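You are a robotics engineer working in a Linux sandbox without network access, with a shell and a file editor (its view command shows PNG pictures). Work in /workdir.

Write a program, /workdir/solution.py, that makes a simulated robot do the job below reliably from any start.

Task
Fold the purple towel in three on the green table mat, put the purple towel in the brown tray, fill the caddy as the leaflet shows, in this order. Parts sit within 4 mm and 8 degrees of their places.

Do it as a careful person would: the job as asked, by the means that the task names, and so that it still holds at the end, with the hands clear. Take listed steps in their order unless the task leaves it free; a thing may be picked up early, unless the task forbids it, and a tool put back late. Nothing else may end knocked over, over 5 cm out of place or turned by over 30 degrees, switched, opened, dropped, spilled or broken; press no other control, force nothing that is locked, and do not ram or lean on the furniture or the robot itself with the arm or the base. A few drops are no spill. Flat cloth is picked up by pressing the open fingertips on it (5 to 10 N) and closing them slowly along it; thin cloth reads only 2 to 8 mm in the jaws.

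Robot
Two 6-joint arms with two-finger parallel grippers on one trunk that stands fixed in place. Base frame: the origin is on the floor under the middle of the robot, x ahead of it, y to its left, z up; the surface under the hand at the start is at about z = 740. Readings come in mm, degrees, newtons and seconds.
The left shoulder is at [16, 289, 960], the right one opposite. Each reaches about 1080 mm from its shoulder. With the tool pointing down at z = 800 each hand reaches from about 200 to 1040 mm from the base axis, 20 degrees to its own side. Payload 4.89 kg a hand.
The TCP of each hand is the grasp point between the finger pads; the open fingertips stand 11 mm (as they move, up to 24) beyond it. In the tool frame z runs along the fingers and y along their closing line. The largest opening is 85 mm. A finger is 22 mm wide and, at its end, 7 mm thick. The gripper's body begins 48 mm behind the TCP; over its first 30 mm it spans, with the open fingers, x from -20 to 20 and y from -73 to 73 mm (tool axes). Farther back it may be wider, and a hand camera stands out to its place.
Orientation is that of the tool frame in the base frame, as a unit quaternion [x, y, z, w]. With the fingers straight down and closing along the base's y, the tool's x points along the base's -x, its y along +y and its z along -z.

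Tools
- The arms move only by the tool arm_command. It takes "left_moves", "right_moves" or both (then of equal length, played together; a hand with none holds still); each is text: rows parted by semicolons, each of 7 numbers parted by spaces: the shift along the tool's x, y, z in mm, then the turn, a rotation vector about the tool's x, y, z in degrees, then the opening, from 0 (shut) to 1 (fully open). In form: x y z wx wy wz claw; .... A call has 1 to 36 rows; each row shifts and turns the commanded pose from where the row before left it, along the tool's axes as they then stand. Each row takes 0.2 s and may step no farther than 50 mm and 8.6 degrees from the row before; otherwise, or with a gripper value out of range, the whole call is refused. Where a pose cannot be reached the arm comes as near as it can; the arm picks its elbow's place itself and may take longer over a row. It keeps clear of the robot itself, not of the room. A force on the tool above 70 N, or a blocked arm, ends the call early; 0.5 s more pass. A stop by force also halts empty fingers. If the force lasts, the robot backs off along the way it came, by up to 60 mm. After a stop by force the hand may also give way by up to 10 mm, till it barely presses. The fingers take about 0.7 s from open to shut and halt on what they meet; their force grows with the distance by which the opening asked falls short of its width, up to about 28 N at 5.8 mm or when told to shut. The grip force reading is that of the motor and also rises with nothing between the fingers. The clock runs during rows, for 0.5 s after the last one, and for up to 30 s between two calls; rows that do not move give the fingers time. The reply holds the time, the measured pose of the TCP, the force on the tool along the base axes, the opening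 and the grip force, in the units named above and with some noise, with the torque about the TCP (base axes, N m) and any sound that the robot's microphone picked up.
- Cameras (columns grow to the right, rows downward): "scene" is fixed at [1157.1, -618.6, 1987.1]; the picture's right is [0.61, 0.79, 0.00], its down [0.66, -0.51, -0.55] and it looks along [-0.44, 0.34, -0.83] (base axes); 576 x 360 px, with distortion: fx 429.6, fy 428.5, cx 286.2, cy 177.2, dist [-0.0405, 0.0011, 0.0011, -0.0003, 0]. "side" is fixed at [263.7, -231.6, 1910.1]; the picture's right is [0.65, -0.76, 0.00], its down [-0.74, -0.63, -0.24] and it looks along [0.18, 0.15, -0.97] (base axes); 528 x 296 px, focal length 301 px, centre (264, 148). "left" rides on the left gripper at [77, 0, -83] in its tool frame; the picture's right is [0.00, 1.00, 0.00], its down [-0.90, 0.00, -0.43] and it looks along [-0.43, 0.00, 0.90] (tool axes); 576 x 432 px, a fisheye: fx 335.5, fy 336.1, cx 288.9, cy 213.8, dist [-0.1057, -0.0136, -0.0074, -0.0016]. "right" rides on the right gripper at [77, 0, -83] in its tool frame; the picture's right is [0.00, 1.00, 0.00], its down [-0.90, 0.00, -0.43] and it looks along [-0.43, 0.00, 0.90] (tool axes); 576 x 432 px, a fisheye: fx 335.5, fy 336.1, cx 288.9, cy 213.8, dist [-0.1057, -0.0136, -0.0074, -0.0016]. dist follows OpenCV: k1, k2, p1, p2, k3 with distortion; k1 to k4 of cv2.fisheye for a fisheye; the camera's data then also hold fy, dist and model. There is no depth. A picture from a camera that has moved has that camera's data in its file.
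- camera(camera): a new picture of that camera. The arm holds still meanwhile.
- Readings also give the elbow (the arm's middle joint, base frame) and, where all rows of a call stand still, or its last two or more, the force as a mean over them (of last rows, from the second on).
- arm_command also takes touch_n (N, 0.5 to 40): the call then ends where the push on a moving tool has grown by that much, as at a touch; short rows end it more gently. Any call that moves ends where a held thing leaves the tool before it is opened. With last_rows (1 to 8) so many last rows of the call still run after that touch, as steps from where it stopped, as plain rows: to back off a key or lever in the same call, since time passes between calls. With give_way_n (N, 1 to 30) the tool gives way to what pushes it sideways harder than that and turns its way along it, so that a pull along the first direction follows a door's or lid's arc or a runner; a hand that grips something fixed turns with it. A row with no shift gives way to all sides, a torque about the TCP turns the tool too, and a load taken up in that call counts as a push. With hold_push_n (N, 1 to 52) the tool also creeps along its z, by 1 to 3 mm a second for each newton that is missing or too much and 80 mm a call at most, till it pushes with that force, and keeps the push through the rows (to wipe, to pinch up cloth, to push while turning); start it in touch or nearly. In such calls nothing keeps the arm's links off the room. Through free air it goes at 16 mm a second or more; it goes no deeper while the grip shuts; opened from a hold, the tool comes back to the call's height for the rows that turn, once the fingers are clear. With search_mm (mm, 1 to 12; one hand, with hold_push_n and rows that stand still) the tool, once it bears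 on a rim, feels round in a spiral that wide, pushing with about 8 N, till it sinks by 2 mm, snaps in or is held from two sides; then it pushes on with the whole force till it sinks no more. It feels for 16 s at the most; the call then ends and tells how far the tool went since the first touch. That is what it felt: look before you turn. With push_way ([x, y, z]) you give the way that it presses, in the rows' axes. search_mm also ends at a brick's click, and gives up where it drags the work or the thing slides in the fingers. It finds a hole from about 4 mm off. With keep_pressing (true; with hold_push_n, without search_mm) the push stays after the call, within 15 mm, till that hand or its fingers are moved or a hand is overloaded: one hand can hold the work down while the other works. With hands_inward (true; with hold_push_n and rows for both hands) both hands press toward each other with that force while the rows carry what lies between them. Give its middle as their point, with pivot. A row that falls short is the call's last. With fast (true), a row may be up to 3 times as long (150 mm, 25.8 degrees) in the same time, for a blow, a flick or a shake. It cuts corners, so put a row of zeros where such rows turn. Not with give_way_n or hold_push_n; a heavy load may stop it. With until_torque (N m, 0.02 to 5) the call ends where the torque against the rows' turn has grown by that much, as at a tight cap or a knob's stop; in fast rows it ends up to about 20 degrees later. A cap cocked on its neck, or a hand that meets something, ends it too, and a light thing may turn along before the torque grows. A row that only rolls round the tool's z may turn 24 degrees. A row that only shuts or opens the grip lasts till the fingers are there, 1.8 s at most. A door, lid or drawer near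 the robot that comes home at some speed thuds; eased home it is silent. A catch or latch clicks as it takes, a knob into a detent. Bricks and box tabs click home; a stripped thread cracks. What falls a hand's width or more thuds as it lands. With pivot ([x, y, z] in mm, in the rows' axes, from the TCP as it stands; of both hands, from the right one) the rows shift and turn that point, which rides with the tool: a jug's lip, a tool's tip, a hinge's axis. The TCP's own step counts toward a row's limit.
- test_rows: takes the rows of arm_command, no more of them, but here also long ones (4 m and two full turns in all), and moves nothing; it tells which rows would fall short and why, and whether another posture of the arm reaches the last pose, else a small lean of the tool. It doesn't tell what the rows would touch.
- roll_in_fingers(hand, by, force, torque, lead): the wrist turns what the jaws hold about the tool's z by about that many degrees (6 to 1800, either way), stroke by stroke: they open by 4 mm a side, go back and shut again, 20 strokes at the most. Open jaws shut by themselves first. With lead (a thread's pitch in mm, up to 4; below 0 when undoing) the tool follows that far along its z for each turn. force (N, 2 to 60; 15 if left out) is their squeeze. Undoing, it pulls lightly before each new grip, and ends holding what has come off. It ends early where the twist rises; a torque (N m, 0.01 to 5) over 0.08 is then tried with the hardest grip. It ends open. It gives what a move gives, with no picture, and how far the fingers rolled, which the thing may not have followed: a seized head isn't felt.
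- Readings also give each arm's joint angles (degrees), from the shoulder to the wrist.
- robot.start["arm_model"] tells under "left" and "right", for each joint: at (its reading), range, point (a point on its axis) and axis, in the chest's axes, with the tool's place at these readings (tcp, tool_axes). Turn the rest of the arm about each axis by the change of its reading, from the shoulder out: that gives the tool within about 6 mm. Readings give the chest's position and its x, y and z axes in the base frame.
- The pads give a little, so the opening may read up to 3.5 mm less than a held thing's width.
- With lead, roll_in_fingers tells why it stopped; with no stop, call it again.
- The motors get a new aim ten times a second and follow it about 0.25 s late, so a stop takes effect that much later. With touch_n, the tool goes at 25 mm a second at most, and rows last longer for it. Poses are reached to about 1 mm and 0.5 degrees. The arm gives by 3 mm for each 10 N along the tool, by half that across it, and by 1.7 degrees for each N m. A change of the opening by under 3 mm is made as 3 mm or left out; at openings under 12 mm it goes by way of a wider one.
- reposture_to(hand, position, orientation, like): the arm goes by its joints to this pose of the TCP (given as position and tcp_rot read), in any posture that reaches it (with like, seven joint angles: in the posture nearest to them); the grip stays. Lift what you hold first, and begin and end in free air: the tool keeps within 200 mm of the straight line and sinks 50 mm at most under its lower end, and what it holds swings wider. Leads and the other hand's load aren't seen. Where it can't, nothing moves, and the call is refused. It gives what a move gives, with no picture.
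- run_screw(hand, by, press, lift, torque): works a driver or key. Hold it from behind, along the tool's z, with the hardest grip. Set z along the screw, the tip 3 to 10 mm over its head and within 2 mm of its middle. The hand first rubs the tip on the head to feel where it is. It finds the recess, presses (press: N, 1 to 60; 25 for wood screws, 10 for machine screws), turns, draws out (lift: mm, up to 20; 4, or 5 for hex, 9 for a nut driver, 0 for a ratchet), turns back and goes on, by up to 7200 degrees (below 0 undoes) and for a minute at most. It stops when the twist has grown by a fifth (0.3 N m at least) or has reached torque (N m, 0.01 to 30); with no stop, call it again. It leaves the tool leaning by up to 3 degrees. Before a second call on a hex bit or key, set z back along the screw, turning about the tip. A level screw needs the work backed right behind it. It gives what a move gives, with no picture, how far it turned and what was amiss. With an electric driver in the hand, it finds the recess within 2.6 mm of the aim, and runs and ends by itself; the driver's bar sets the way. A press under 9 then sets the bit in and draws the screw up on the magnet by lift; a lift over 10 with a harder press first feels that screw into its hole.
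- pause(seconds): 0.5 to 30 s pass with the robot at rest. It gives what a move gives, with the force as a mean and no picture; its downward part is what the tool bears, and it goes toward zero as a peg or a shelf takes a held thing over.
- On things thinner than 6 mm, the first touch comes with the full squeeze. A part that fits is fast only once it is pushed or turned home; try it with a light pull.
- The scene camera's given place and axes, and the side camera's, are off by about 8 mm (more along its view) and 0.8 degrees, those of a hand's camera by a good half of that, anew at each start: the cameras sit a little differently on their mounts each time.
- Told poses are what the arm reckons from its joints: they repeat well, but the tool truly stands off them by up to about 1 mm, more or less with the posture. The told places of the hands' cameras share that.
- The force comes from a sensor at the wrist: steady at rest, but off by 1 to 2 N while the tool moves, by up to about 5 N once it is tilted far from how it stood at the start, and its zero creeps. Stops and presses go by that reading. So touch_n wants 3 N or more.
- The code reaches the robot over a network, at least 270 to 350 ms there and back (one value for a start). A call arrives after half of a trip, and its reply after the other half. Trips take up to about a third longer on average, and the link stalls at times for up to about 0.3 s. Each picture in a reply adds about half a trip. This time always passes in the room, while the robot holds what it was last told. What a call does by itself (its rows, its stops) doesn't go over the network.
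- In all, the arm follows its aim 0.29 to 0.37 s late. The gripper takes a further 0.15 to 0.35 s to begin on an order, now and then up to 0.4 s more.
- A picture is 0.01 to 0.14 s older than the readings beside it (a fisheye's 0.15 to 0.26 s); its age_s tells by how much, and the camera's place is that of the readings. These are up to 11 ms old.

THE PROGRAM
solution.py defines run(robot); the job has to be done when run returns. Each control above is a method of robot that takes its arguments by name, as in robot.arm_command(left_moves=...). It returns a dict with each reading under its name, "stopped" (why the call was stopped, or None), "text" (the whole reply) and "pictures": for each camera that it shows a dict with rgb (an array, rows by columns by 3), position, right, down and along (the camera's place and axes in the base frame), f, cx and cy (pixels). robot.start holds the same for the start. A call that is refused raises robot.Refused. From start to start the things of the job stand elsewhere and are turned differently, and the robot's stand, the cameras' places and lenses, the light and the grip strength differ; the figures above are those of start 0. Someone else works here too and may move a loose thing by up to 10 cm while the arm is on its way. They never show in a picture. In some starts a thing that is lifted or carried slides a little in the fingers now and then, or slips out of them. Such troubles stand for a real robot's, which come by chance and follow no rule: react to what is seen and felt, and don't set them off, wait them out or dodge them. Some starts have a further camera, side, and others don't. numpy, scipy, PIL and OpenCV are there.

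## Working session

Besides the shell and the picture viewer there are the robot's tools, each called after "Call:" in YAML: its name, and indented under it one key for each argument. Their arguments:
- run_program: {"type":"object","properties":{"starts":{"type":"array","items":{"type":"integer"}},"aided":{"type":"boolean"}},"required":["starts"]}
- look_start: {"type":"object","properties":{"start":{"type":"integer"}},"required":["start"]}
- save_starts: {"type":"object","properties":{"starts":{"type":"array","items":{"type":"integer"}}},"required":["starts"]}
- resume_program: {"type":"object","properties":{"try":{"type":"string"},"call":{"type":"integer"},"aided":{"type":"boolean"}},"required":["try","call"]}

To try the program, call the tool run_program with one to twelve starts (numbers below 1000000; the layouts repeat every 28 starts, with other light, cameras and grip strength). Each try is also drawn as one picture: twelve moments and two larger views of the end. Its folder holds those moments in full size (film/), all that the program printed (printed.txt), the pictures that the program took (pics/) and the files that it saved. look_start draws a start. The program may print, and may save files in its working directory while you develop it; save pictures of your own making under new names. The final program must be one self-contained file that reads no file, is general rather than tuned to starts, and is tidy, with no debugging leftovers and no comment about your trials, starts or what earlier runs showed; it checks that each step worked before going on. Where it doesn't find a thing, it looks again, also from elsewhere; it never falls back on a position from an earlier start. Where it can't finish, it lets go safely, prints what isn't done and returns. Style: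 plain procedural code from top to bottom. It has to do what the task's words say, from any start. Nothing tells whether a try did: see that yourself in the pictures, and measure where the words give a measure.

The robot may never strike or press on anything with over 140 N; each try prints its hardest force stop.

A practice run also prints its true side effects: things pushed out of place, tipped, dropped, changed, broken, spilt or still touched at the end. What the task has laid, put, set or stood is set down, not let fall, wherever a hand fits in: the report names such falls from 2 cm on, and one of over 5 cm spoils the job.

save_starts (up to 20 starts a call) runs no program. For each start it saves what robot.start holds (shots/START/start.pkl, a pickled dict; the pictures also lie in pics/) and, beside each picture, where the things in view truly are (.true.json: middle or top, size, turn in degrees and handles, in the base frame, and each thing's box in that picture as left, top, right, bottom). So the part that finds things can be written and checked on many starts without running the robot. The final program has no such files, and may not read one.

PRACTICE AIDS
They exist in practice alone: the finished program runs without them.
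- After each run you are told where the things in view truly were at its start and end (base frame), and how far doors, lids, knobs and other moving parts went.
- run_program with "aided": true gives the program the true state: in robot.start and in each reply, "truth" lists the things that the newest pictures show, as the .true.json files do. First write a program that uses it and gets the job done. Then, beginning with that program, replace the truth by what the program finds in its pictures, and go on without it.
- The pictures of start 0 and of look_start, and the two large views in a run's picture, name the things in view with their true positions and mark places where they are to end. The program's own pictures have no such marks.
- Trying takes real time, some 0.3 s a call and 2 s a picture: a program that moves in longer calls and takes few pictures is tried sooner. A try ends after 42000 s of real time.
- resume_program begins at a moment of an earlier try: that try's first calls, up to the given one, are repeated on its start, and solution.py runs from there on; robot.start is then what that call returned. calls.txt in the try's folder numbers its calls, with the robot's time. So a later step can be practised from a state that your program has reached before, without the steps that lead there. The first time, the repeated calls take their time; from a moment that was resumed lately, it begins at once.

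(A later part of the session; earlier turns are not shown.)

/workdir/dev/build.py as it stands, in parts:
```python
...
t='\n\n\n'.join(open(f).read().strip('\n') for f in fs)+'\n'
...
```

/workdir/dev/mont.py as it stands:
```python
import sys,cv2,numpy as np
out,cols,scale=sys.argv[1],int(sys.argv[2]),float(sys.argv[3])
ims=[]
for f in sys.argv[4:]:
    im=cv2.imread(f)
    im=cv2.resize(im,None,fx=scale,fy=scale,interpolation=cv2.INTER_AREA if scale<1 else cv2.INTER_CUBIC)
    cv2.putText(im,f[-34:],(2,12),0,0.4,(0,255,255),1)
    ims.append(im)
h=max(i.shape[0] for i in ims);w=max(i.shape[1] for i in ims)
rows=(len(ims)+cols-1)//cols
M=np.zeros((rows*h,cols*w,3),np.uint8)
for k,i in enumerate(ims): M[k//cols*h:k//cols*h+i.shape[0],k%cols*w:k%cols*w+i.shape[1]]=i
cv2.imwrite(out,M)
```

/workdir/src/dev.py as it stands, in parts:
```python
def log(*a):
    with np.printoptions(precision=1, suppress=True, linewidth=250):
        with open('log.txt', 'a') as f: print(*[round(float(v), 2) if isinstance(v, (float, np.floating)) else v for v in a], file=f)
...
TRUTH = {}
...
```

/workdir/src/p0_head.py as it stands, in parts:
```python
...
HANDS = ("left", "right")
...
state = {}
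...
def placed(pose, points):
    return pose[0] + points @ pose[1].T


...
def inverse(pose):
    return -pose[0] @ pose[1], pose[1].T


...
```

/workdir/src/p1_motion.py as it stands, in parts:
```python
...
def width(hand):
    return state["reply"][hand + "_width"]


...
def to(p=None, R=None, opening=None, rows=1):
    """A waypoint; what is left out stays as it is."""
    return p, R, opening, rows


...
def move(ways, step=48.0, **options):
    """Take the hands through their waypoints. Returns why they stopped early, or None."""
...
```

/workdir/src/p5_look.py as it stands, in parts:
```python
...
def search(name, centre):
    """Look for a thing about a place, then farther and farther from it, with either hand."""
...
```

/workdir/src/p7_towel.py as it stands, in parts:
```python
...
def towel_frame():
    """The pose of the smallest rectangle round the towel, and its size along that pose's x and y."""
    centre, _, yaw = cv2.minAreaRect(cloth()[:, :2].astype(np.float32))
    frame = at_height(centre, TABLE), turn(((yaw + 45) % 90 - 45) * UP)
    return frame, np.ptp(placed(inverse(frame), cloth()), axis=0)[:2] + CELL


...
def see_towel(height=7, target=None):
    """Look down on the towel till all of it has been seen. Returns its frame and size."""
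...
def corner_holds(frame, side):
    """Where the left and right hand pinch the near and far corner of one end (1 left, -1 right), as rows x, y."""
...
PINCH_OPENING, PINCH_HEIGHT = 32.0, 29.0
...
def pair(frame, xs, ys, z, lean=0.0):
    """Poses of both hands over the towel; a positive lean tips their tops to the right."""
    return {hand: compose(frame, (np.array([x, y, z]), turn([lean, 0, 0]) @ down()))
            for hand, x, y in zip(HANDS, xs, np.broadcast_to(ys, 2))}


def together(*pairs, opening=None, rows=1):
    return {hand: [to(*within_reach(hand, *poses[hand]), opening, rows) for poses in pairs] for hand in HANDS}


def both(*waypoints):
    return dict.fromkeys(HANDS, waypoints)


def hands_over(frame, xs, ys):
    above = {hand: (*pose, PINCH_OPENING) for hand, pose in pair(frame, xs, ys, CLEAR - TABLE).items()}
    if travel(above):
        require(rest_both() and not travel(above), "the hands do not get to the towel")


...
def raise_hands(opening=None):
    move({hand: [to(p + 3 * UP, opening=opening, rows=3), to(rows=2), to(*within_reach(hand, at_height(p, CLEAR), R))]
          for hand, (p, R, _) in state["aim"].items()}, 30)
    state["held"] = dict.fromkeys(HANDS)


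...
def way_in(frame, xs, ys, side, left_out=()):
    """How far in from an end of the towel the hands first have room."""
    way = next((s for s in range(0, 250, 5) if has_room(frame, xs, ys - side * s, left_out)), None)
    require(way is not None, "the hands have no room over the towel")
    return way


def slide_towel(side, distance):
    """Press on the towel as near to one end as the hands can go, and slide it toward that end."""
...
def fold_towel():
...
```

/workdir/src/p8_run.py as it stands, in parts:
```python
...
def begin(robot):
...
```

View /workdir/runs/077_start4143/film.png

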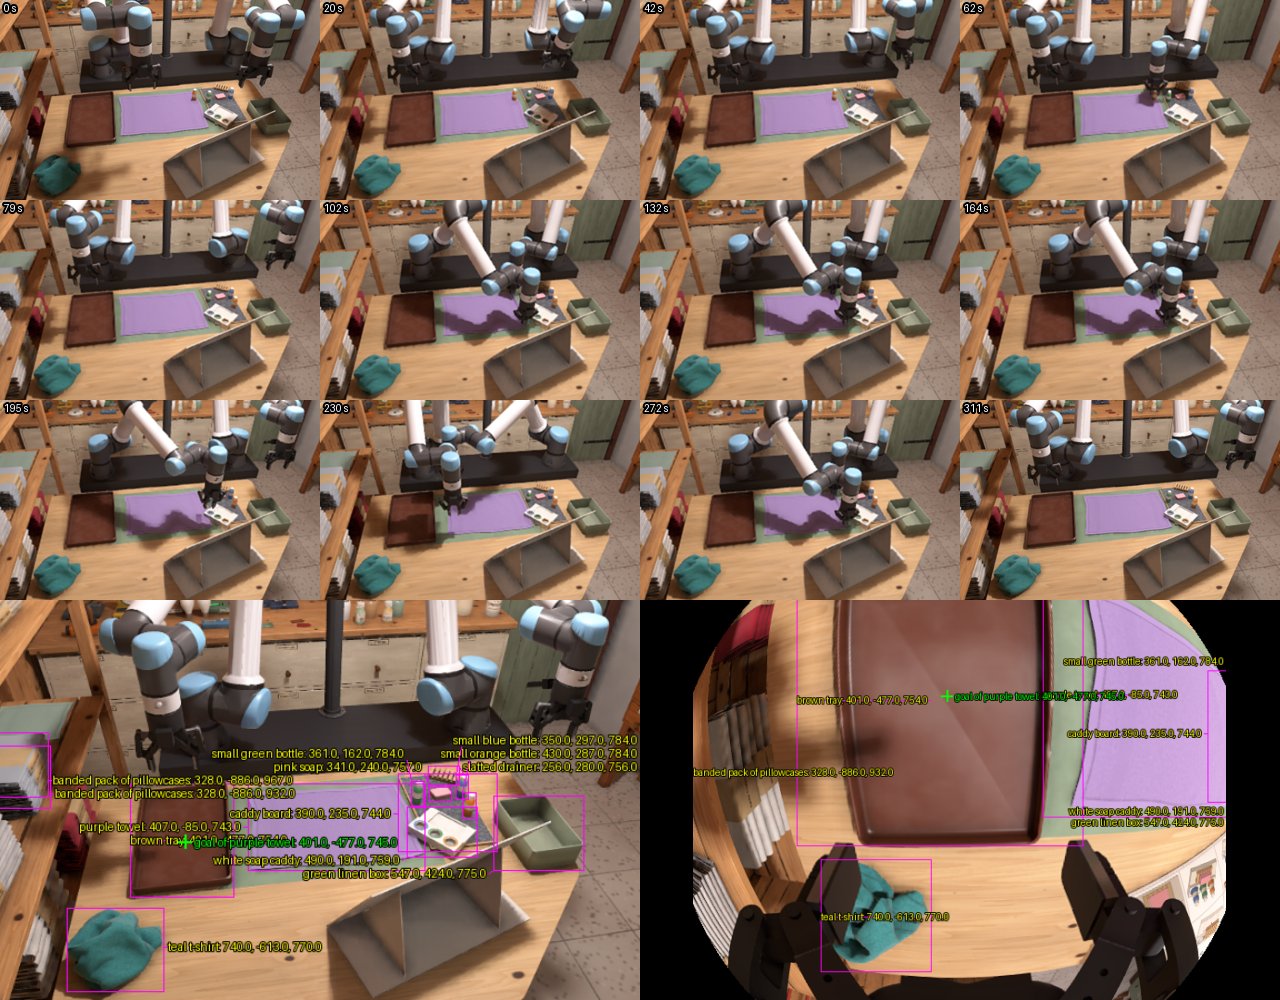

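```bash
cd /workdir && tail -n +34 runs/077_start4143/calls.txt | awk '{printf "%s:%s%s ", $1, $2, substr($4,1,1)}'; echo; ls -d runs/*start27 runs/*start55 runs/*start1175; for r in runs/069_start1175 runs/058_start27; do echo == $r; grep -E "^(PINCH|SLIDE|HANG|ARC)|hold_push_n': [789]|hem" $r/log.txt | cut -c1-220 | head -30; done
```

```text
34:72.5p 35:73.7a 36:77.1a 37:79.3a 38:82.3a 39:82.6c 40:86.3a 41:86.6c 42:87.1c 43:89.7a 44:91.8a 45:92.2c 46:101.5a 47:102.8p 48:105.6a 49:108.9a 50:111.7a 51:112.0c 52:115.5a 53:115.8c 54:116.3c 55:118.7a 56:120.7a 57:121.0c 58:132.4a 59:133.7p 60:136.5a 61:139.7a 62:142.4a 63:142.6c 64:146.2a 65:146.4c 66:146.9c 67:147.4c 68:149.8a 69:151.8a 70:152.1c 71:152.5c 72:152.9c 73:163.6a 74:164.9p 75:167.6a 76:170.8a 77:173.5a 78:173.9c 79:177.4a 80:177.7c 81:178.2c 82:180.6a 83:182.5a 84:182.8c 85:187.6a 86:188.9p 87:191.7a 88:194.9a 89:197.5a 90:197.8c 91:201.2a 92:201.5c 93:202.0c 94:204.4a 95:206.4a 96:206.7c 97:213.3a 98:214.6p 99:217.3a 100:220.4a 101:223.0a 102:223.3c 103:230.4a 104:233.4a 105:235.5a 106:235.7c 107:239.2a 108:240.5p 109:243.2a 110:249.6a 111:252.3a 112:252.6c 113:256.1a 114:256.4c 115:256.9c 116:259.3a 117:261.2a 118:261.5c 119:271.7a 120:273.0p 121:275.8a 122:279.0a 123:281.6a 124:281.9c 125:285.4a 126:285.7c 127:286.2c 128:288.6a 129:290.6a 130:290.9c 131:297.1a 132:298.4p 133:301.1a 134:304.4a 135:307.0a 136:307.3c 137:310.8a 
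runs/018_start27
runs/021_start55
runs/034_start27
runs/038_start27
runs/055_start27
runs/056_start27
runs/057_start27
runs/058_start27
runs/059_start27
runs/061_start1175
runs/069_start1175
== runs/069_start1175
PINCH 1 [-130.3  124.1] [195.  200.6] 0
   hem left 24.0 [1. 0.]
   hem right 21.5 [1. 0.]
   t=97.1 l [279.7  92.8 766.7] e [-0.4  0.7 -3.3] F [ 0.2 -2.4  7.3] w 4.1 r [535.   89.3 767.8] e [ 0.5 -0.3 -2.2] F [-1.1 -1.4  7.9] w 4.1 {'hold_push_n': 7.0}  
ARC 1 30 [-108.1 -109.7]
PINCH -1 [-132.4  123.8] [-132.5 -130.6] 0
   hem left 15.0 [1. 0.]
   hem right 18.5 [1. 0.]
   t=138.4 l [ 269.4 -298.6  767.1] e [-0.5  0.4 -2.9] F [1.3 0.3 6.1] w 4.1 r [ 527.  -302.2  767.4] e [ 1.   0.3 -2.6] F [-2.5  0.   7.3] w 4.4 {'hold_push_n': 7.0}  
ARC -1 -30 [127.1 126.8]
   t=182.3 r [290.8 -73.5 775. ] e [ 1.1  0.6 11. ] F [2.2 0.8 8.5] w 15.6 {'hold_push_n': 8}  
HANGS [[67, 29, 340], [161, 56, 62], [143, -61, 67], [76, -17, 334]]
   t=201.3 r [ 283.3 -481.3  785.8] e [-1.9 -0.8  0.8] F [ 3.4 -1.1  4.8] w 15.0 {'hold_push_n': 7} the arm was blocked or fell short ["right hand out of reach, approached as far as the arm can: row 3 (row 3: the arm wou
== runs/058_start27
PINCH 1 [-130.7  123.6] [192.1 196.3] 0
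   t=80.5 l [277.   79.5 767.4] e [ 1.2 -0.6 -2.6] F [ 1.6 -0.2  6.1] w 2.9 r [531.1  81.2 767.4] e [ 0.9  1.1 -2.6] F [-2.  -1.1  7.1] w 0.0 {'hold_push_n': 7.0}  
PINCH 1 [-129.1  113.2] [184.8 191. ] 0
   t=109.0 l [281.1  78.  766.9] e [ 1.3 -0.1 -3.1] F [ 2.6 -0.8  6.7] w 4.8 r [522.1  78.  767.5] e [-0.1 -0.1 -2.5] F [-1.8 -2.   7.5] w 2.0 {'hold_push_n': 7.5}  
PINCH 1 [-130.4  113.9] [185.7 192.1] 0
   t=135.5 l [277.7  82.  767. ] e [-0.1 -0.1 -3. ] F [ 1.2 -0.1  7.6] w 4.0 r [522.2  82.1 766.8] e [-0.   0.  -3.2] F [-0.7  0.6  8.3] w 0.0 {'hold_push_n': 8.0}  
PINCH 1 [-130.3  112.1] [185.8 189.3] 0
   t=163.7 l [275.4  83.9 766.8] e [-0.4 -0.2 -3.2] F [1.6 0.1 8.4] w 4.4 r [518.   81.9 767. ] e [-0.2 -0.2 -3. ] F [-0.9  0.7  8.6] w 1.2 {'hold_push_n': 8.5}  
PINCH 1 [-129.1  113.2] [185.1 189.6] 0
   t=190.3 l [275.9  85.8 766.8] e [ 0.1 -0.3 -3.2] F [ 0.9  0.6 10.5] w 4.4 r [518.1  86.6 767.1] e [-0.1  0.5 -2.9] F [-1.3 -0.1  9.3] w 0.0 {'hold_push_n': 9.0}  
PINCH 1 [-129.8  112.4] [185.2 189.4] 0
   t=219.3 l [273.8  88.4 766.8] e [-0.1  0.3 -3.2] F [ 2.9 -1.  10.1] w 4.0 r [516.7  87.3 767.1] e [ 0.5 -0.8 -2.9] F [-1.8 -1.   9.3] w 0.0 {'hold_push_n': 9.5}  
PINCH 1 [-130.6  113.6] [184.2 188.3] 0
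ARC 1 30 [-102.  -104.1]
PINCH -1 [-130.4  123.7] [-202.3 -196.8] 0
   t=292.1 l [ 265.3 -294.9  766.6] e [ 1.4 -0.9 -3.4] F [-0.7  1.8  6.7] w 4.0 r [ 518.3 -289.5  768.4] e [ 0.2  0.5 -1.6] F [-0.5 -1.2  5.9] w 4.0 {'hold_push_n': 7.0}  
HANG -1 453.29
PINCH 1 [-126.9  123.2] [199.5 198.1] 0
   t=346.9 l [284.2  48.6 767.2] e [ 0.2 -1.4 -2.8] F [ 1.1 -0.2  5.4] w 7.5 r [534.3  45.1 767.3] e [ 0.1 -0.9 -2.7] F [-1.2 -0.2  6.9] w 4.0 {'hold_push_n': 7.0}  
ARC 1 30 [-104.1 -103.4]
PINCH -1 [-130.1  124.6] [-130.2 -130.4] 25
SLIDE 1 43 95.3 138.3
PINCH -1 [-130.5  122. ] [-130.9 -129.9] 0
   t=416.3 l [ 271.3 -290.2  766.7] e [-0.3 -0.1 -3.3] F [1.7 0.3 7.2] w 4.4 r [ 524.9 -297.2  768.2] e [ 1.   0.9 -1.8] F [-1.5  0.   6.9] w 4.0 {'hold_push_n': 7.5}  
HANG -1 453.29
PINCH 1 [-131.5  125.1] [196.3 201.9] 0
   t=462.7 l [290.9  51.1 769.2] e [ 4.9 -0.  -0.8] F [ 0.8 -0.7  2.5] w 14.0 r [538.2  47.2 769.1] e [-4.4  0.1 -0.9] F [-1.9  0.2  2.9] w 12.7 {'hold_push_n': 7.0} stopped in row 11 (right hand): the held thing left th
   t=466.8 l [293.   50.3 767.9] e [ 1.6 -0.6 -1.1] F [9.4 0.4 6.2] w 4.0 r [536.4  47.7 768.7] e [-1.3  0.2  0.2] F [-10.    0.4   7.2] w 5.2 {'hold_push_n': 7.0}  
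ARC 1 30 [-101.3 -104.1]
PINCH -1 [-131.4  126.5] [-123.2 -113.3] 30
```

```bash
cd /workdir && cat dev/build.py; cat dev/x14.py; cat > dev/x20.py <<'E'
def run(robot):
    begin(robot)
    try: fold_towel()
    except RuntimeError as e: print('stopped', e)
E
python3 dev/build.py dev/x20.py
```

```text
# build.py [final | extra dev file]
import sys,glob,re
final=sys.argv[1:]==['final']
fs=sorted(glob.glob('/workdir/src/p*.py'))
if not final: fs=fs[:1]+['/workdir/src/dev.py']+fs[1:]+['/workdir/dev/%s.py'%a for a in sys.argv[1:]]
t='\n\n\n'.join(open(f).read().strip('\n') for f in fs)+'\n'
if final: t=''.join(l for l in t.splitlines(True) if '#DEV' not in l)
compile(t,'s','exec'); open('/workdir/solution.py','w').write(t); print(len(t.splitlines()),'lines')
# spoil the drainer (upturned) and the soap (on its side), then fill the caddy
def spoil(name, steps):
    global flat_holds
    keep = flat_holds
    for k in range(steps):
        def holds(name, pose):
            L, A, Z = pose[1].T; c = placed(pose, MODELS[name]["body"].mean(0)); up = Z if k == 0 else -Z
            y, closed = (A, 52) if name == 'drainer' else (L, 56)
            return [(c - 3.5 * up, up, s * y, closed, ASLANT) for s in (1, -1)]
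        flat_holds = holds
        for _ in range(4):
            flat_holds = holds
            part = first_to_move(name)
            if part != name:
                flat_holds = keep; shift_part(part, False); continue
            hold = pick(name)
            if hold: break
        flat_holds = keep
        hand, grip, closed = hold
        R0, body = state['things'][name][1], MODELS[name]['body']
        if name == 'soap': R = turn([-90 * np.sign(aim(hand)[1][:, 2] @ R0[:, 1]), 0, 0])
        elif k == 0: R = turn([0, 90 * np.sign(aim(hand)[1][:, 2] @ R0[:, 0]), 0])
        else: R = turn([180, 0, 0])
        target = choose_place(name, *hold, free_spots(name, (-at_height(R @ body.mean(0), (body @ R[2]).min()), R)))
        pose = compose(target, inverse(grip)); log('SPOIL', name, k, target[0])
        if carry(name, hand, grip, (pose[0] + 28 * UP, pose[1])): set_down(name, hand, grip, closed, target, False)
        else: let_go(hand); break
    del state['things'][name]
def run(robot):
    global flat_holds
    keep = flat_holds
    begin(robot)
    for t in robot.start['truth']: TRUTH[t['name']] = t
    m = np.array(TRUTH['green table mat']['top']); state['table end'] = m[1] - 600
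    survey(m + (-20, 335, 0))
    state['lanes'] = cKDTree(m + grid(range(-150, 151, 5), range(100, 225, 5), [5]))
    for name, steps in (('drainer', 2), ('soap', 1)):
        try: spoil(name, steps); search(name, middle('board'))
        except Exception as e:
            flat_holds = keep; print('spoil failed', name, repr(e))
            if state['held']['left']: let_go('left')
    log('SPOILT')
    global clear
    clear = lambda lanes: None
    try: fill_caddy()
    except RuntimeError as e: print(e)
    final_report()Traceback (most recent call last):
  File "/workdir/dev/build.py", line 6, in <module>
    t='\n\n\n'.join(open(f).read().strip('\n') for f in fs)+'\n'
      ~~~~~~~~~~~~~^^^^^^^^^^^^^^^^^^^^^^^^^^^^^^^^^^^^^^^^
  File "/workdir/dev/build.py", line 6, in <genexpr>
    t='\n\n\n'.join(open(f).read().strip('\n') for f in fs)+'\n'
                    ~~~~^^^
FileNotFoundError: [Errno 2] No such file or directory: '/workdir/dev/dev/x20.py.py'
```

Call:
run_program:
  starts: [4143]
  aided: true

```text
start 4143: the program ran to its end; ended at 497 s after 234 calls; force stops 0; side effects: none; picture: runs/078_start4143/film.png
truly, at the start (base frame, mm): purple towel middle [405.0, -109.0, 743.0], its own corners [[249.0, -333.0, 744.0], [547.0, -336.0, 743.0], [555.0, 106.0, 745.0], [257.0, 109.0, 743.0]], 100% lying open; green table mat top [405.0, -110.0, 740.0], turned -90.0 degrees; tray top [401.0, -477.0, 745.0], turned -89.0 degrees; white soap caddy middle [490.0, 191.0, 759.0], turned -141.0 degrees; slatted drainer middle [256.0, 280.0, 756.0], turned -122.0 degrees; pink soap middle [341.0, 240.0, 757.0], turned 100.0 degrees; small orange bottle middle [329.0, 89.0, 781.0], turned 148.0 degrees; small green bottle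 middle [361.0, 162.0, 784.0], turned -72.0 degrees; small blue bottle middle [350.0, 297.0, 784.0], turned -90.0 degrees; leaflet middle [761.0, 71.0, 873.0], turned -72.0 degrees; green linen box middle [547.0, 424.0, 775.0], turned -88.0 degrees; caddy board middle [390.0, 235.0, 744.0], turned -90.0 degrees
truly, at the end (base frame, mm): purple towel middle [389.0, -476.0, 758.0], its own corners [[240.0, -398.0, 749.0], [532.0, -407.0, 771.0], [530.0, -536.0, 756.0], [240.0, -506.0, 755.0]], 34% lying open; green table mat top [405.0, -110.0, 740.0], turned -90.0 degrees; tray top [401.0, -477.0, 745.0], turned -89.0 degrees; white soap caddy middle [490.0, 191.0, 759.0], turned -141.0 degrees; slatted drainer middle [476.0, 210.0, 765.0], turned -140.0 degrees; pink soap middle [476.0, 210.0, 782.0], turned 39.0 degrees; small orange bottle middle [547.0, 193.0, 793.0], turned -172.0 degrees; small green bottle middle [512.0, 164.0, 793.0], turned -80.0 degrees; small blue bottle middle [477.0, 136.0, 793.0], turned -50.0 degrees; brown tray middle [401.0, -477.0, 754.0], turned -89.0 degrees; green linen box middle [547.0, 424.0, 775.0], turned -88.0 degrees; caddy board middle [390.0, 235.0, 744.0], turned -90.0 degrees; teal t-shirt middle [740.0, -613.0, 770.0], its own corners (two of the hem, then the upper outer ends) [[686.0, -629.0, 741.0], [698.0, -567.0, 741.0], [722.0, -517.0, 741.0], [785.0, -631.0, 741.0]], the middle of its top edge [728.0, -562.0, 773.0], 21% lying open; banded pack of pillowcases middle [328.0, -886.0, 967.0], turned 179.0 degrees; banded pack of pillowcases middle [328.0, -886.0, 932.0], turned -178.0 degrees
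Done: the towel lies folded in the tray and the caddy is filled.
```

```bash
cd /workdir && sed -n '/^PINCH/,$p' runs/078_start4143/log.txt | grep -E "^(PINCH|SLIDE|HANG|ARC|TOWEL true)|hold_push_n|touch_n|hem"  | cut -c1-220 | head -70; grep -E "^(calibrate|mount)" runs/078_start4143/log.txt | head
```

```text
sed: can't read runs/078_start4143/log.txt: No such file or directory
grep: runs/078_start4143/log.txt: No such file or directory
```

```bash
cd /workdir && cat > dev/x21.py <<'E'
def run(robot):
    r = robot.pause(seconds=0.5)
    for h in HANDS: print(h, r[h + '_position'], r[h + '_wrist_force'], r[h + '_width'])
    for h in HANDS: r = robot.camera(camera=h)
    print([t['own_corners'] for t in r['truth'] if t['name'] == 'purple towel'])
E
python3 dev/build.py x21
```

```text
1729 lines
```

Call:
resume_program:
  try: "077_start4143"
  call: 47
  aided: true

```text
start 4143: the program ran to its end; ended at 105 s after 3 calls; force stops 0; side effects: gt towel is still touched; picture: runs/079_start4143/film.png
truly, at the start (base frame, mm): purple towel middle [405.0, -109.0, 743.0], its own corners [[249.0, -333.0, 744.0], [547.0, -336.0, 743.0], [555.0, 106.0, 745.0], [257.0, 109.0, 743.0]], 100% lying open; green table mat top [405.0, -110.0, 740.0], turned -90.0 degrees; tray top [401.0, -477.0, 745.0], turned -89.0 degrees; white soap caddy middle [490.0, 191.0, 759.0], turned -141.0 degrees; slatted drainer middle [256.0, 280.0, 756.0], turned -122.0 degrees; pink soap middle [341.0, 240.0, 757.0], turned 100.0 degrees; small orange bottle middle [329.0, 89.0, 781.0], turned 148.0 degrees; small green bottle middle [361.0, 162.0, 784.0], turned -72.0 degrees; small blue bottle middle [350.0, 297.0, 784.0], turned -90.0 degrees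; leaflet middle [761.0, 71.0, 873.0], turned -72.0 degrees; green linen box middle [547.0, 424.0, 775.0], turned -88.0 degrees; caddy board middle [390.0, 235.0, 744.0], turned -90.0 degrees
truly, at the end (base frame, mm): purple towel middle [405.0, -98.0, 743.0], its own corners [[249.0, -320.0, 744.0], [548.0, -323.0, 743.0], [553.0, 93.0, 742.0], [257.0, 94.0, 742.0]], 99% lying open; green table mat top [405.0, -110.0, 740.0], turned -90.0 degrees; tray top [401.0, -477.0, 745.0], turned -89.0 degrees; white soap caddy middle [490.0, 191.0, 759.0], turned -141.0 degrees; slatted drainer middle [256.0, 280.0, 756.0], turned -122.0 degrees; pink soap middle [341.0, 240.0, 757.0], turned 100.0 degrees; small orange bottle middle [430.0, 287.0, 784.0], turned 147.0 degrees; small green bottle middle [361.0, 162.0, 784.0], turned -72.0 degrees; small blue bottle middle [350.0, 297.0, 784.0], turned -90.0 degrees; caddy board middle [390.0, 235.0, 744.0], turned -90.0 degrees; leaflet middle [761.0, 71.0, 873.0], turned -72.0 degrees; green linen box middle [547.0, 424.0, 775.0], turned -88.0 degrees
left [276.2, 91.3, 767.5] [1.4, -1.6, 7.8] 4.0
right [528.8, 87.7, 767.4] [1.1, 0.8, 7.1] 0.8
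[[[249.0, -320.0, 744.0], [548.0, -323.0, 743.0], [553.0, 93.0, 742.0], [257.0, 94.0, 742.0]]]
```

Call:
resume_program:
  try: "077_start4143"
  call: 59
  aided: true

```text
start 4143: the program ran to its end; ended at 136 s after 3 calls; force stops 0; side effects: gt towel is still touched; picture: runs/080_start4143/film.png
truly, at the start (base frame, mm): purple towel middle [405.0, -109.0, 743.0], its own corners [[249.0, -333.0, 744.0], [547.0, -336.0, 743.0], [555.0, 106.0, 745.0], [257.0, 109.0, 743.0]], 100% lying open; green table mat top [405.0, -110.0, 740.0], turned -90.0 degrees; tray top [401.0, -477.0, 745.0], turned -89.0 degrees; white soap caddy middle [490.0, 191.0, 759.0], turned -141.0 degrees; slatted drainer middle [256.0, 280.0, 756.0], turned -122.0 degrees; pink soap middle [341.0, 240.0, 757.0], turned 100.0 degrees; small orange bottle middle [329.0, 89.0, 781.0], turned 148.0 degrees; small green bottle middle [361.0, 162.0, 784.0], turned -72.0 degrees; small blue bottle middle [350.0, 297.0, 784.0], turned -90.0 degrees; leaflet middle [761.0, 71.0, 873.0], turned -72.0 degrees; green linen box middle [547.0, 424.0, 775.0], turned -88.0 degrees; caddy board middle [390.0, 235.0, 744.0], turned -90.0 degrees
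truly, at the end (base frame, mm): purple towel middle [405.0, -93.0, 743.0], its own corners [[248.0, -313.0, 744.0], [547.0, -318.0, 743.0], [550.0, 101.0, 742.0], [261.0, 97.0, 741.0]], 99% lying open; green table mat top [405.0, -110.0, 740.0], turned -90.0 degrees; tray top [401.0, -477.0, 745.0], turned -89.0 degrees; white soap caddy middle [490.0, 191.0, 759.0], turned -141.0 degrees; slatted drainer middle [256.0, 280.0, 756.0], turned -122.0 degrees; pink soap middle [341.0, 240.0, 757.0], turned 100.0 degrees; small orange bottle middle [430.0, 287.0, 784.0], turned 147.0 degrees; small green bottle middle [361.0, 162.0, 784.0], turned -72.0 degrees; small blue bottle middle [350.0, 297.0, 784.0], turned -90.0 degrees; caddy board middle [390.0, 235.0, 744.0], turned -90.0 degrees; leaflet middle [761.0, 71.0, 873.0], turned -72.0 degrees; green linen box middle [547.0, 424.0, 775.0], turned -88.0 degrees
left [276.0, 95.8, 767.5] [-0.9, -0.8, 6.6] 4.0
right [526.6, 93.0, 767.2] [-1.5, -1.9, 8.1] 0.0
[[[248.0, -313.0, 744.0], [547.0, -318.0, 743.0], [550.0, 101.0, 742.0], [261.0, 97.0, 741.0]]]
```

Call:
resume_program:
  try: "077_start4143"
  call: 86
  aided: true

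```text
start 4143: the program ran to its end; ended at 191 s after 3 calls; force stops 0; side effects: gt towel is still touched; picture: runs/081_start4143/film.png
truly, at the start (base frame, mm): purple towel middle [405.0, -109.0, 743.0], its own corners [[249.0, -333.0, 744.0], [547.0, -336.0, 743.0], [555.0, 106.0, 745.0], [257.0, 109.0, 743.0]], 100% lying open; green table mat top [405.0, -110.0, 740.0], turned -90.0 degrees; tray top [401.0, -477.0, 745.0], turned -89.0 degrees; white soap caddy middle [490.0, 191.0, 759.0], turned -141.0 degrees; slatted drainer middle [256.0, 280.0, 756.0], turned -122.0 degrees; pink soap middle [341.0, 240.0, 757.0], turned 100.0 degrees; small orange bottle middle [329.0, 89.0, 781.0], turned 148.0 degrees; small green bottle middle [361.0, 162.0, 784.0], turned -72.0 degrees; small blue bottle middle [350.0, 297.0, 784.0], turned -90.0 degrees; leaflet middle [761.0, 71.0, 873.0], turned -72.0 degrees; green linen box middle [547.0, 424.0, 775.0], turned -88.0 degrees; caddy board middle [390.0, 235.0, 744.0], turned -90.0 degrees
truly, at the end (base frame, mm): purple towel middle [405.0, -82.0, 743.0], its own corners [[247.0, -301.0, 744.0], [545.0, -309.0, 743.0], [550.0, 110.0, 742.0], [262.0, 110.0, 741.0]], 99% lying open; green table mat top [405.0, -110.0, 740.0], turned -90.0 degrees; tray top [401.0, -477.0, 745.0], turned -89.0 degrees; white soap caddy middle [490.0, 191.0, 759.0], turned -141.0 degrees; slatted drainer middle [256.0, 280.0, 756.0], turned -122.0 degrees; pink soap middle [341.0, 240.0, 757.0], turned 100.0 degrees; small orange bottle middle [430.0, 287.0, 784.0], turned 147.0 degrees; small green bottle middle [361.0, 162.0, 784.0], turned -72.0 degrees; small blue bottle middle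 [350.0, 297.0, 784.0], turned -90.0 degrees; caddy board middle [390.0, 235.0, 744.0], turned -90.0 degrees; leaflet middle [761.0, 71.0, 873.0], turned -72.0 degrees; green linen box middle [547.0, 424.0, 775.0], turned -88.0 degrees
left [278.4, 108.0, 767.1] [-1.1, -1.7, 8.9] 4.4
right [526.5, 102.0, 767.2] [1.7, 0.2, 8.9] 0.0
[[[247.0, -301.0, 744.0], [545.0, -309.0, 743.0], [550.0, 110.0, 742.0], [262.0, 110.0, 741.0]]]
```

Call:
resume_program:
  try: "077_start4143"
  call: 120
  aided: true

```text
start 4143: the program ran to its end; ended at 275 s after 3 calls; force stops 0; side effects: gt towel is still touched; picture: runs/082_start4143/film.png
truly, at the start (base frame, mm): purple towel middle [405.0, -109.0, 743.0], its own corners [[249.0, -333.0, 744.0], [547.0, -336.0, 743.0], [555.0, 106.0, 745.0], [257.0, 109.0, 743.0]], 100% lying open; green table mat top [405.0, -110.0, 740.0], turned -90.0 degrees; tray top [401.0, -477.0, 745.0], turned -89.0 degrees; white soap caddy middle [490.0, 191.0, 759.0], turned -141.0 degrees; slatted drainer middle [256.0, 280.0, 756.0], turned -122.0 degrees; pink soap middle [341.0, 240.0, 757.0], turned 100.0 degrees; small orange bottle middle [329.0, 89.0, 781.0], turned 148.0 degrees; small green bottle middle [361.0, 162.0, 784.0], turned -72.0 degrees; small blue bottle middle [350.0, 297.0, 784.0], turned -90.0 degrees; leaflet middle [761.0, 71.0, 873.0], turned -72.0 degrees; green linen box middle [547.0, 424.0, 775.0], turned -88.0 degrees; caddy board middle [390.0, 235.0, 744.0], turned -90.0 degrees
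truly, at the end (base frame, mm): purple towel middle [406.0, -91.0, 743.0], its own corners [[246.0, -309.0, 744.0], [545.0, -318.0, 743.0], [555.0, 99.0, 742.0], [264.0, 102.0, 741.0]], 99% lying open; green table mat top [405.0, -110.0, 740.0], turned -90.0 degrees; tray top [401.0, -477.0, 745.0], turned -89.0 degrees; white soap caddy middle [490.0, 191.0, 759.0], turned -141.0 degrees; slatted drainer middle [256.0, 280.0, 756.0], turned -122.0 degrees; pink soap middle [341.0, 240.0, 757.0], turned 100.0 degrees; small orange bottle middle [430.0, 287.0, 784.0], turned 147.0 degrees; small green bottle middle [361.0, 162.0, 784.0], turned -72.0 degrees; small blue bottle middle [350.0, 297.0, 784.0], turned -90.0 degrees; caddy board middle [390.0, 235.0, 744.0], turned -90.0 degrees; leaflet middle [761.0, 71.0, 873.0], turned -72.0 degrees; green linen box middle [547.0, 424.0, 775.0], turned -88.0 degrees
left [280.5, 99.6, 767.2] [-1.0, -1.1, 11.0] 4.0
right [531.2, 92.7, 767.2] [1.1, 0.1, 9.8] 0.0
[[[246.0, -309.0, 744.0], [545.0, -318.0, 743.0], [555.0, 99.0, 742.0], [264.0, 102.0, 741.0]]]
```

```bash
cd /workdir && python3 - <<'E'
import glob,re,numpy as np
n=0; F=[]
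for f in sorted(glob.glob('runs/0[3-7]*/log.txt')):
    if f[5:8]<='037': continue
    seq=''; hem=[]
    for l in open(f):
        if l.startswith('PINCH'): side=l.split()[1]
        if re.search(r"'hold_push_n': (7|8|9|10)\.",l) and ' l [' in l and ' r [' in l and 'stopped' not in l:
            w=[float(x) for x in re.findall(r' w ([\d.]+)',l)]; n+=1
            seq+=' '+('+' if side=='1' else '-')+''.join('.' if 2.2<x<16 else ('LR'[i] if x<3 else 'lr'[i]) for i,x in enumerate(w))
    if re.search('[LRlr]',seq): print(f[5:-8],int(f[14:-8])%28,seq)
print(n)
E
ls runs/079_start4143/pics runs/080_start4143/pics; python3 dev/mont.py /tmp/m.png 2 1.3 runs/079_start4143/pics/*[1-9]_left.png runs/079_start4143/pics/*[1-9]_right.png runs/080_start4143/pics/*[1-9]_left.png runs/080_start4143/pics/*[1-9]_right.png
```

```text
038_start22 22  +.R +.. -.. +.. -.. +.. -..
038_start3 3  +.. -.. +.. -L. -.. +.. -..
039_start0 0  +.. -.. +L. +.. -..
039_start4 4  +.. -.. +.R +.. -..
058_start16 16  +.R +.R +.R +.R +.. -.. +.. -.. +.R +.. -.. +.R +.R +.R +.. -.. +.R +.R +.R +.R +.R +.R +.. -.. +.. -.. +.. -.. +.R +.. -..
058_start17 17  +.R +.. -.. +.. -.. +.. -.. +.R +.. -.. +.. -.. +.. -.. +L. +.. -.. +.. -..
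058_start27 27  +.R +.R +.R +.R +.R +.R +.. -.. +.. -.. +.. -.. +.. -.. +.R +.R +.R +.. -.. +.. -.. +.. -.. +.. -..
075_start3268 20  +.R +.. -..
291
runs/079_start4143/pics:
065_left.json
065_left.png
066_right.json
066_right.png

runs/080_start4143/pics:
082_left.json
082_left.png
083_right.json
083_right.png
```

View /tmp/m.png

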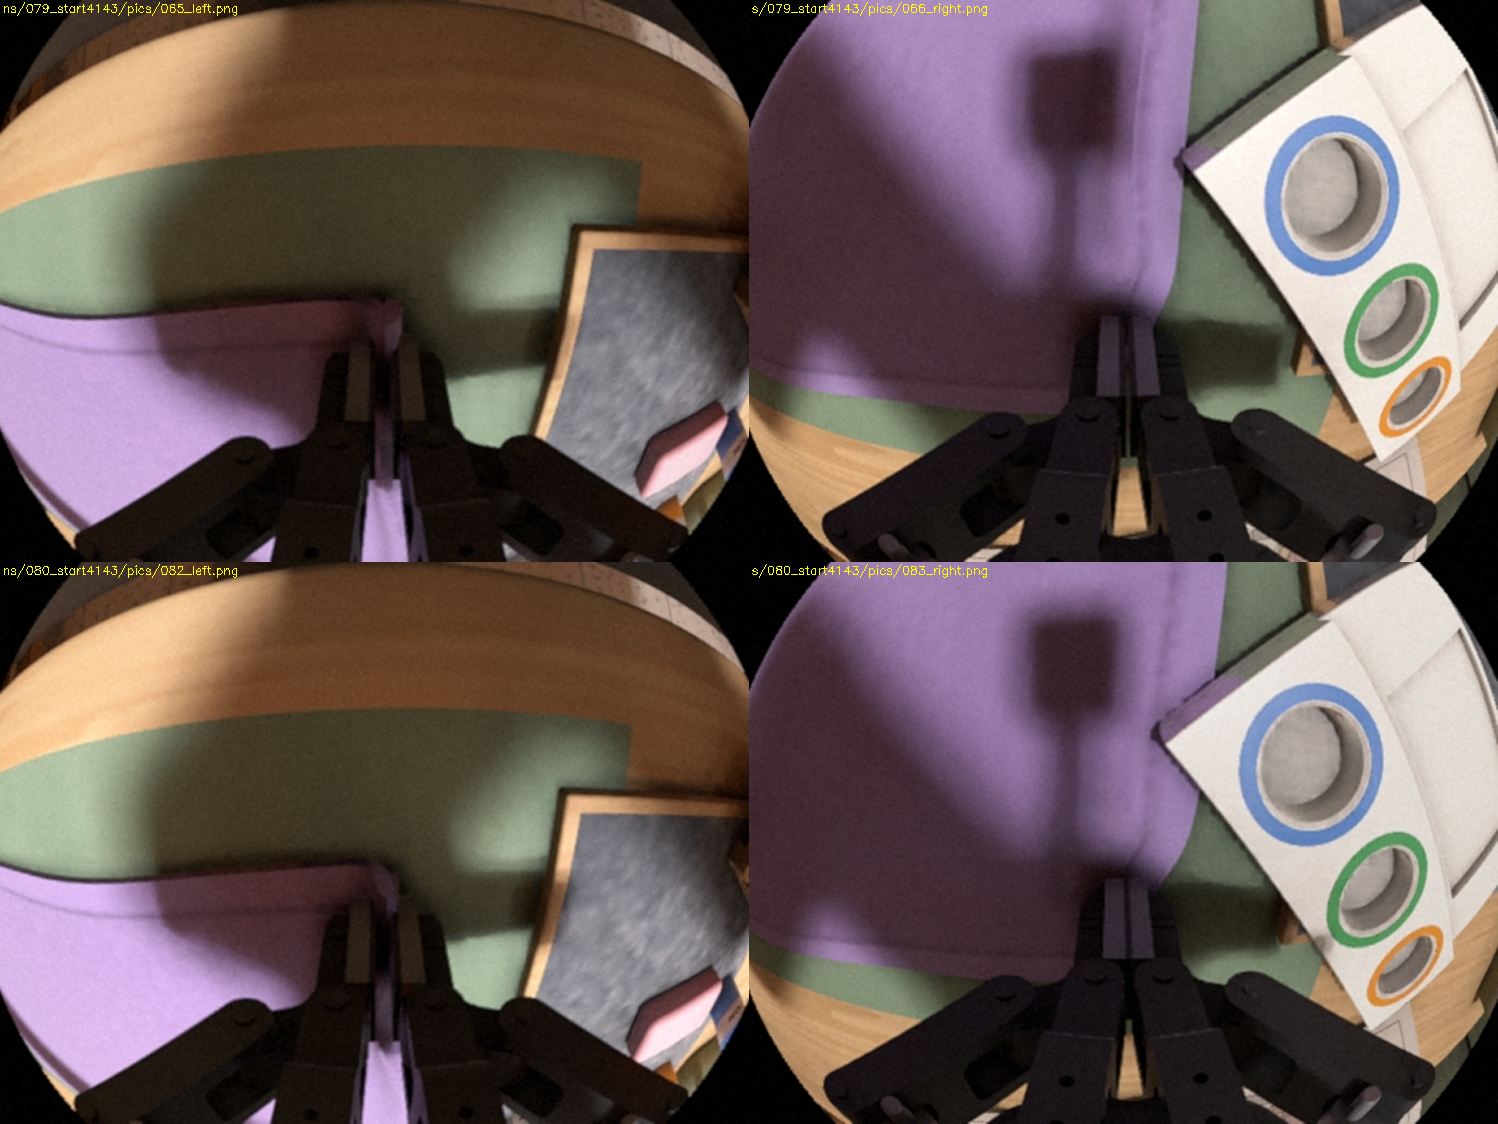

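```bash
cd /workdir && cat > dev/ps.py <<'E'
import glob,re,sys,numpy as np
R=[]
for f in sorted(glob.glob('/workdir/runs/*/log.txt')):
    run=f.split('/')[-2]
    if not sys.argv[1]<=run[:3]<=sys.argv[2]: continue
    C=None
    for l in open(f):
        if l.startswith('TOWEL true'): C=np.array(eval(l[11:l.index(' hull')]),float)
        if l.startswith('PINCH'): side=int(l.split()[1])
        if C is not None and re.search(r"'hold_push_n': (7|8|9|10)\.",l) and ' l [' in l and ' r [' in l and 'stopped' not in l:
            w=[float(x) for x in re.findall(r' w ([\d.]+)',l)]; P=[np.array(m.split(),float) for m in re.findall(r' [lr] \[([^\]]*)\]',l)]
            for i in (0,1):
                c=C[np.linalg.norm((C-P[i])[:,:2],axis=1).argmin()]; d=c-P[i]
                R.append((side,i,d[0]*(2*i-1),d[1]*side,w[i],int(run[:3])))
R=np.array(R)
for side in (1,-1):
    for i in (0,1):
        Q=R[(R[:,0]==side)&(R[:,1]==i)]; print('side',side,'LR'[i],'x inset',np.percentile(Q[:,2],[5,50,95]).round())
        print('  y:',' '.join('%d:%d/%d'%(b,(q[:,4]<=2.2).sum(),len(q)) for b in range(0,40,2) for q in [Q[(Q[:,3]>=b)&(Q[:,3]<b+2)]] if len(q)))
        print('  x:',' '.join('%d:%d/%d'%(b,(q[:,4]<=2.2).sum(),len(q)) for b in range(0,50,2) for q in [Q[(Q[:,2]>=b)&(Q[:,2]<b+2)]] if len(q)))
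E
python3 dev/ps.py 038 076; echo; python3 dev/ps.py 059 076; ls dev
```

```text
side 1 L x inset [16. 20. 28.]
  y: 14:0/2 16:0/23 18:1/14 20:0/11 22:0/24 24:0/23 26:0/26 28:0/14 30:0/6 32:0/1
  x: 12:0/1 14:0/4 16:0/26 18:0/36 20:0/43 22:0/18 24:1/13 26:1/11 28:0/7 30:0/3 34:0/1
side 1 R x inset [ 8. 23. 28.]
  y: 10:0/1 14:2/20 16:0/20 18:2/20 20:4/18 22:5/33 24:9/18 26:4/10 28:2/4
  x: 0:0/1 4:0/2 6:0/1 8:0/2 10:0/2 12:0/3 14:0/3 16:0/7 18:0/13 20:6/27 22:7/32 24:6/29 26:6/24 28:3/12 30:0/1
side -1 L x inset [15. 20. 24.]
  y: 2:0/2 4:0/1 8:0/1 10:0/2 12:0/1 14:0/3 16:0/38 18:0/37 20:1/27 22:0/5 24:0/4 26:0/3
  x: 4:0/1 8:0/2 10:0/1 12:0/1 14:0/5 16:0/19 18:0/33 20:0/37 22:1/23 24:0/4 26:0/1
side -1 R x inset [18. 24. 27.]
  y: 0:0/1 2:0/1 12:0/1 14:0/1 16:0/14 18:0/25 20:0/22 22:0/35 24:0/18 26:0/4 28:0/2
  x: 8:0/1 12:0/2 14:0/1 16:0/2 18:0/10 20:0/15 22:0/36 24:0/43 26:0/14 28:0/3

side 1 L x inset [18. 21. 28.]
  y: 14:0/1 16:0/19 18:0/7 20:0/1 22:0/6 24:0/2 26:0/1
  x: 16:0/3 18:0/9 20:0/13 22:0/6 24:0/2 26:0/3 28:0/2
side 1 R x inset [18. 23. 27.]
  y: 14:1/14 16:0/13 18:0/5 20:0/3 22:0/2
  x: 12:0/1 16:0/1 18:0/3 20:0/10 22:1/10 24:0/7 26:0/5 28:0/1
side -1 L x inset [16. 20. 23.]
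  y: 8:0/1 10:0/2 12:0/1 14:0/1 16:0/18 18:0/9 20:0/1
  x: 14:0/1 16:0/6 18:0/8 20:0/13 22:0/5
side -1 R x inset [20. 24. 28.]
  y: 12:0/1 16:0/14 18:0/12 20:0/6
  x: 18:0/2 20:0/3 22:0/9 24:0/15 26:0/2 28:0/2
an7.py
bench.py
build.py
bv.py
cast.npy
cast.py
cb.py
cb2.py
collect.py
e1.py
e2.py
e3.py
e4.py
e5.py
e6.py
e7.py
ed.py
edges.py
flaps.py
hangroom.py
hem.py
homes.py
inhand.py
kin.py
l11.sh
l12.sh
l9.sh
last.sh
lay.py
lib0.py
ll.sh
lv.py
lying.py
mont.py
pinch2.py
pinches.py
ps.py
rp.py
sb.py
shot.py
slides.py
soapset.py
summ.py
summ2.py
t_fold.py
t_parts.py
t_towel.py
tb.py
tb2.py
tl.sh
track.py
tt.py
tv1.py
v.py
vl.py
vs.py
x1.py
x10.py
x11.py
x12.py
x13.py
x14.py
x2.py
x20.py
x21.py
x3.py
x4.py
x5.py
x6.py
x7.py
x8.py
x9.py
```

```bash
cd /workdir && cat > dev/x22.py <<'E'
VARIANTS = [dict(), dict(xi=14), dict(op=40, yi=21), dict(op=40), dict(f=4.5), dict(rows=3), dict(yi=21), dict(xi=30), dict(yi=13)]
def fold_in_three(depth, third):
    global PINCH_OPENING
    side = 1
    for _ in range(3):
        frame = towel_frame()[0]; xs, ys = corner_holds(frame, side); lacking = way_in(frame, xs, ys + 8, side)
        if not lacking: break
        slide_towel(-side, lacking + 10)
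    frame = state['mat']; out = {}; y0 = None
    for k in range(36):
        v = {**dict(xi=22, yi=17, op=32, f=7, rows=8), **VARIANTS[k % len(VARIANTS)]}; PINCH_OPENING = float(v['op'])
        state['robot'].camera(camera='right')
        C = placed(inverse(frame), np.array(TRUTH['purple towel']['own_corners']))[[3, 2]]
        xs, ys = C[:, 0] + (v['xi'], -v['xi']), C[:, 1] - v['yi']
        y0 = C[:, 1].copy() if y0 is None else y0
        if k == 0: hands_over(frame, xs, ys)
        move(together(pair(frame, xs, ys, PINCH_HEIGHT + 22), opening=PINCH_OPENING), 20)
        move(together(pair(frame, xs, ys, PINCH_HEIGHT + 1)), 5, touch_n=4)
        if move(both(to(rows=5), to(opening=0, rows=v['rows']), to(rows=2)), hold_push_n=v['f']): move(both(to(rows=4)), hold_push_n=v['f'])
        out.setdefault(str(VARIANTS[k % len(VARIANTS)]), []).append('%.0f/%.0f' % (width('left'), width('right')))
        log('TRIAL', v, C[:, :2].tolist(), width('left'), width('right'))
        move(together(pair(frame, xs, ys, PINCH_HEIGHT + 1), opening=45, rows=8), 25)
        move(together(pair(frame, xs, ys, PINCH_HEIGHT + 4), pair(frame, xs, ys, PINCH_HEIGHT + 40)), 25)
        if (C[:, 1] - y0).mean() > 6:
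            raise_hands(); see_towel(); PINCH_OPENING = 32.0; slide_towel(-1, 20); hands_over(frame, xs, ys - 20)
    for k, o in out.items(): print(k, *o)
E
python3 dev/build.py x20 x22
```

```text
1756 lines
```

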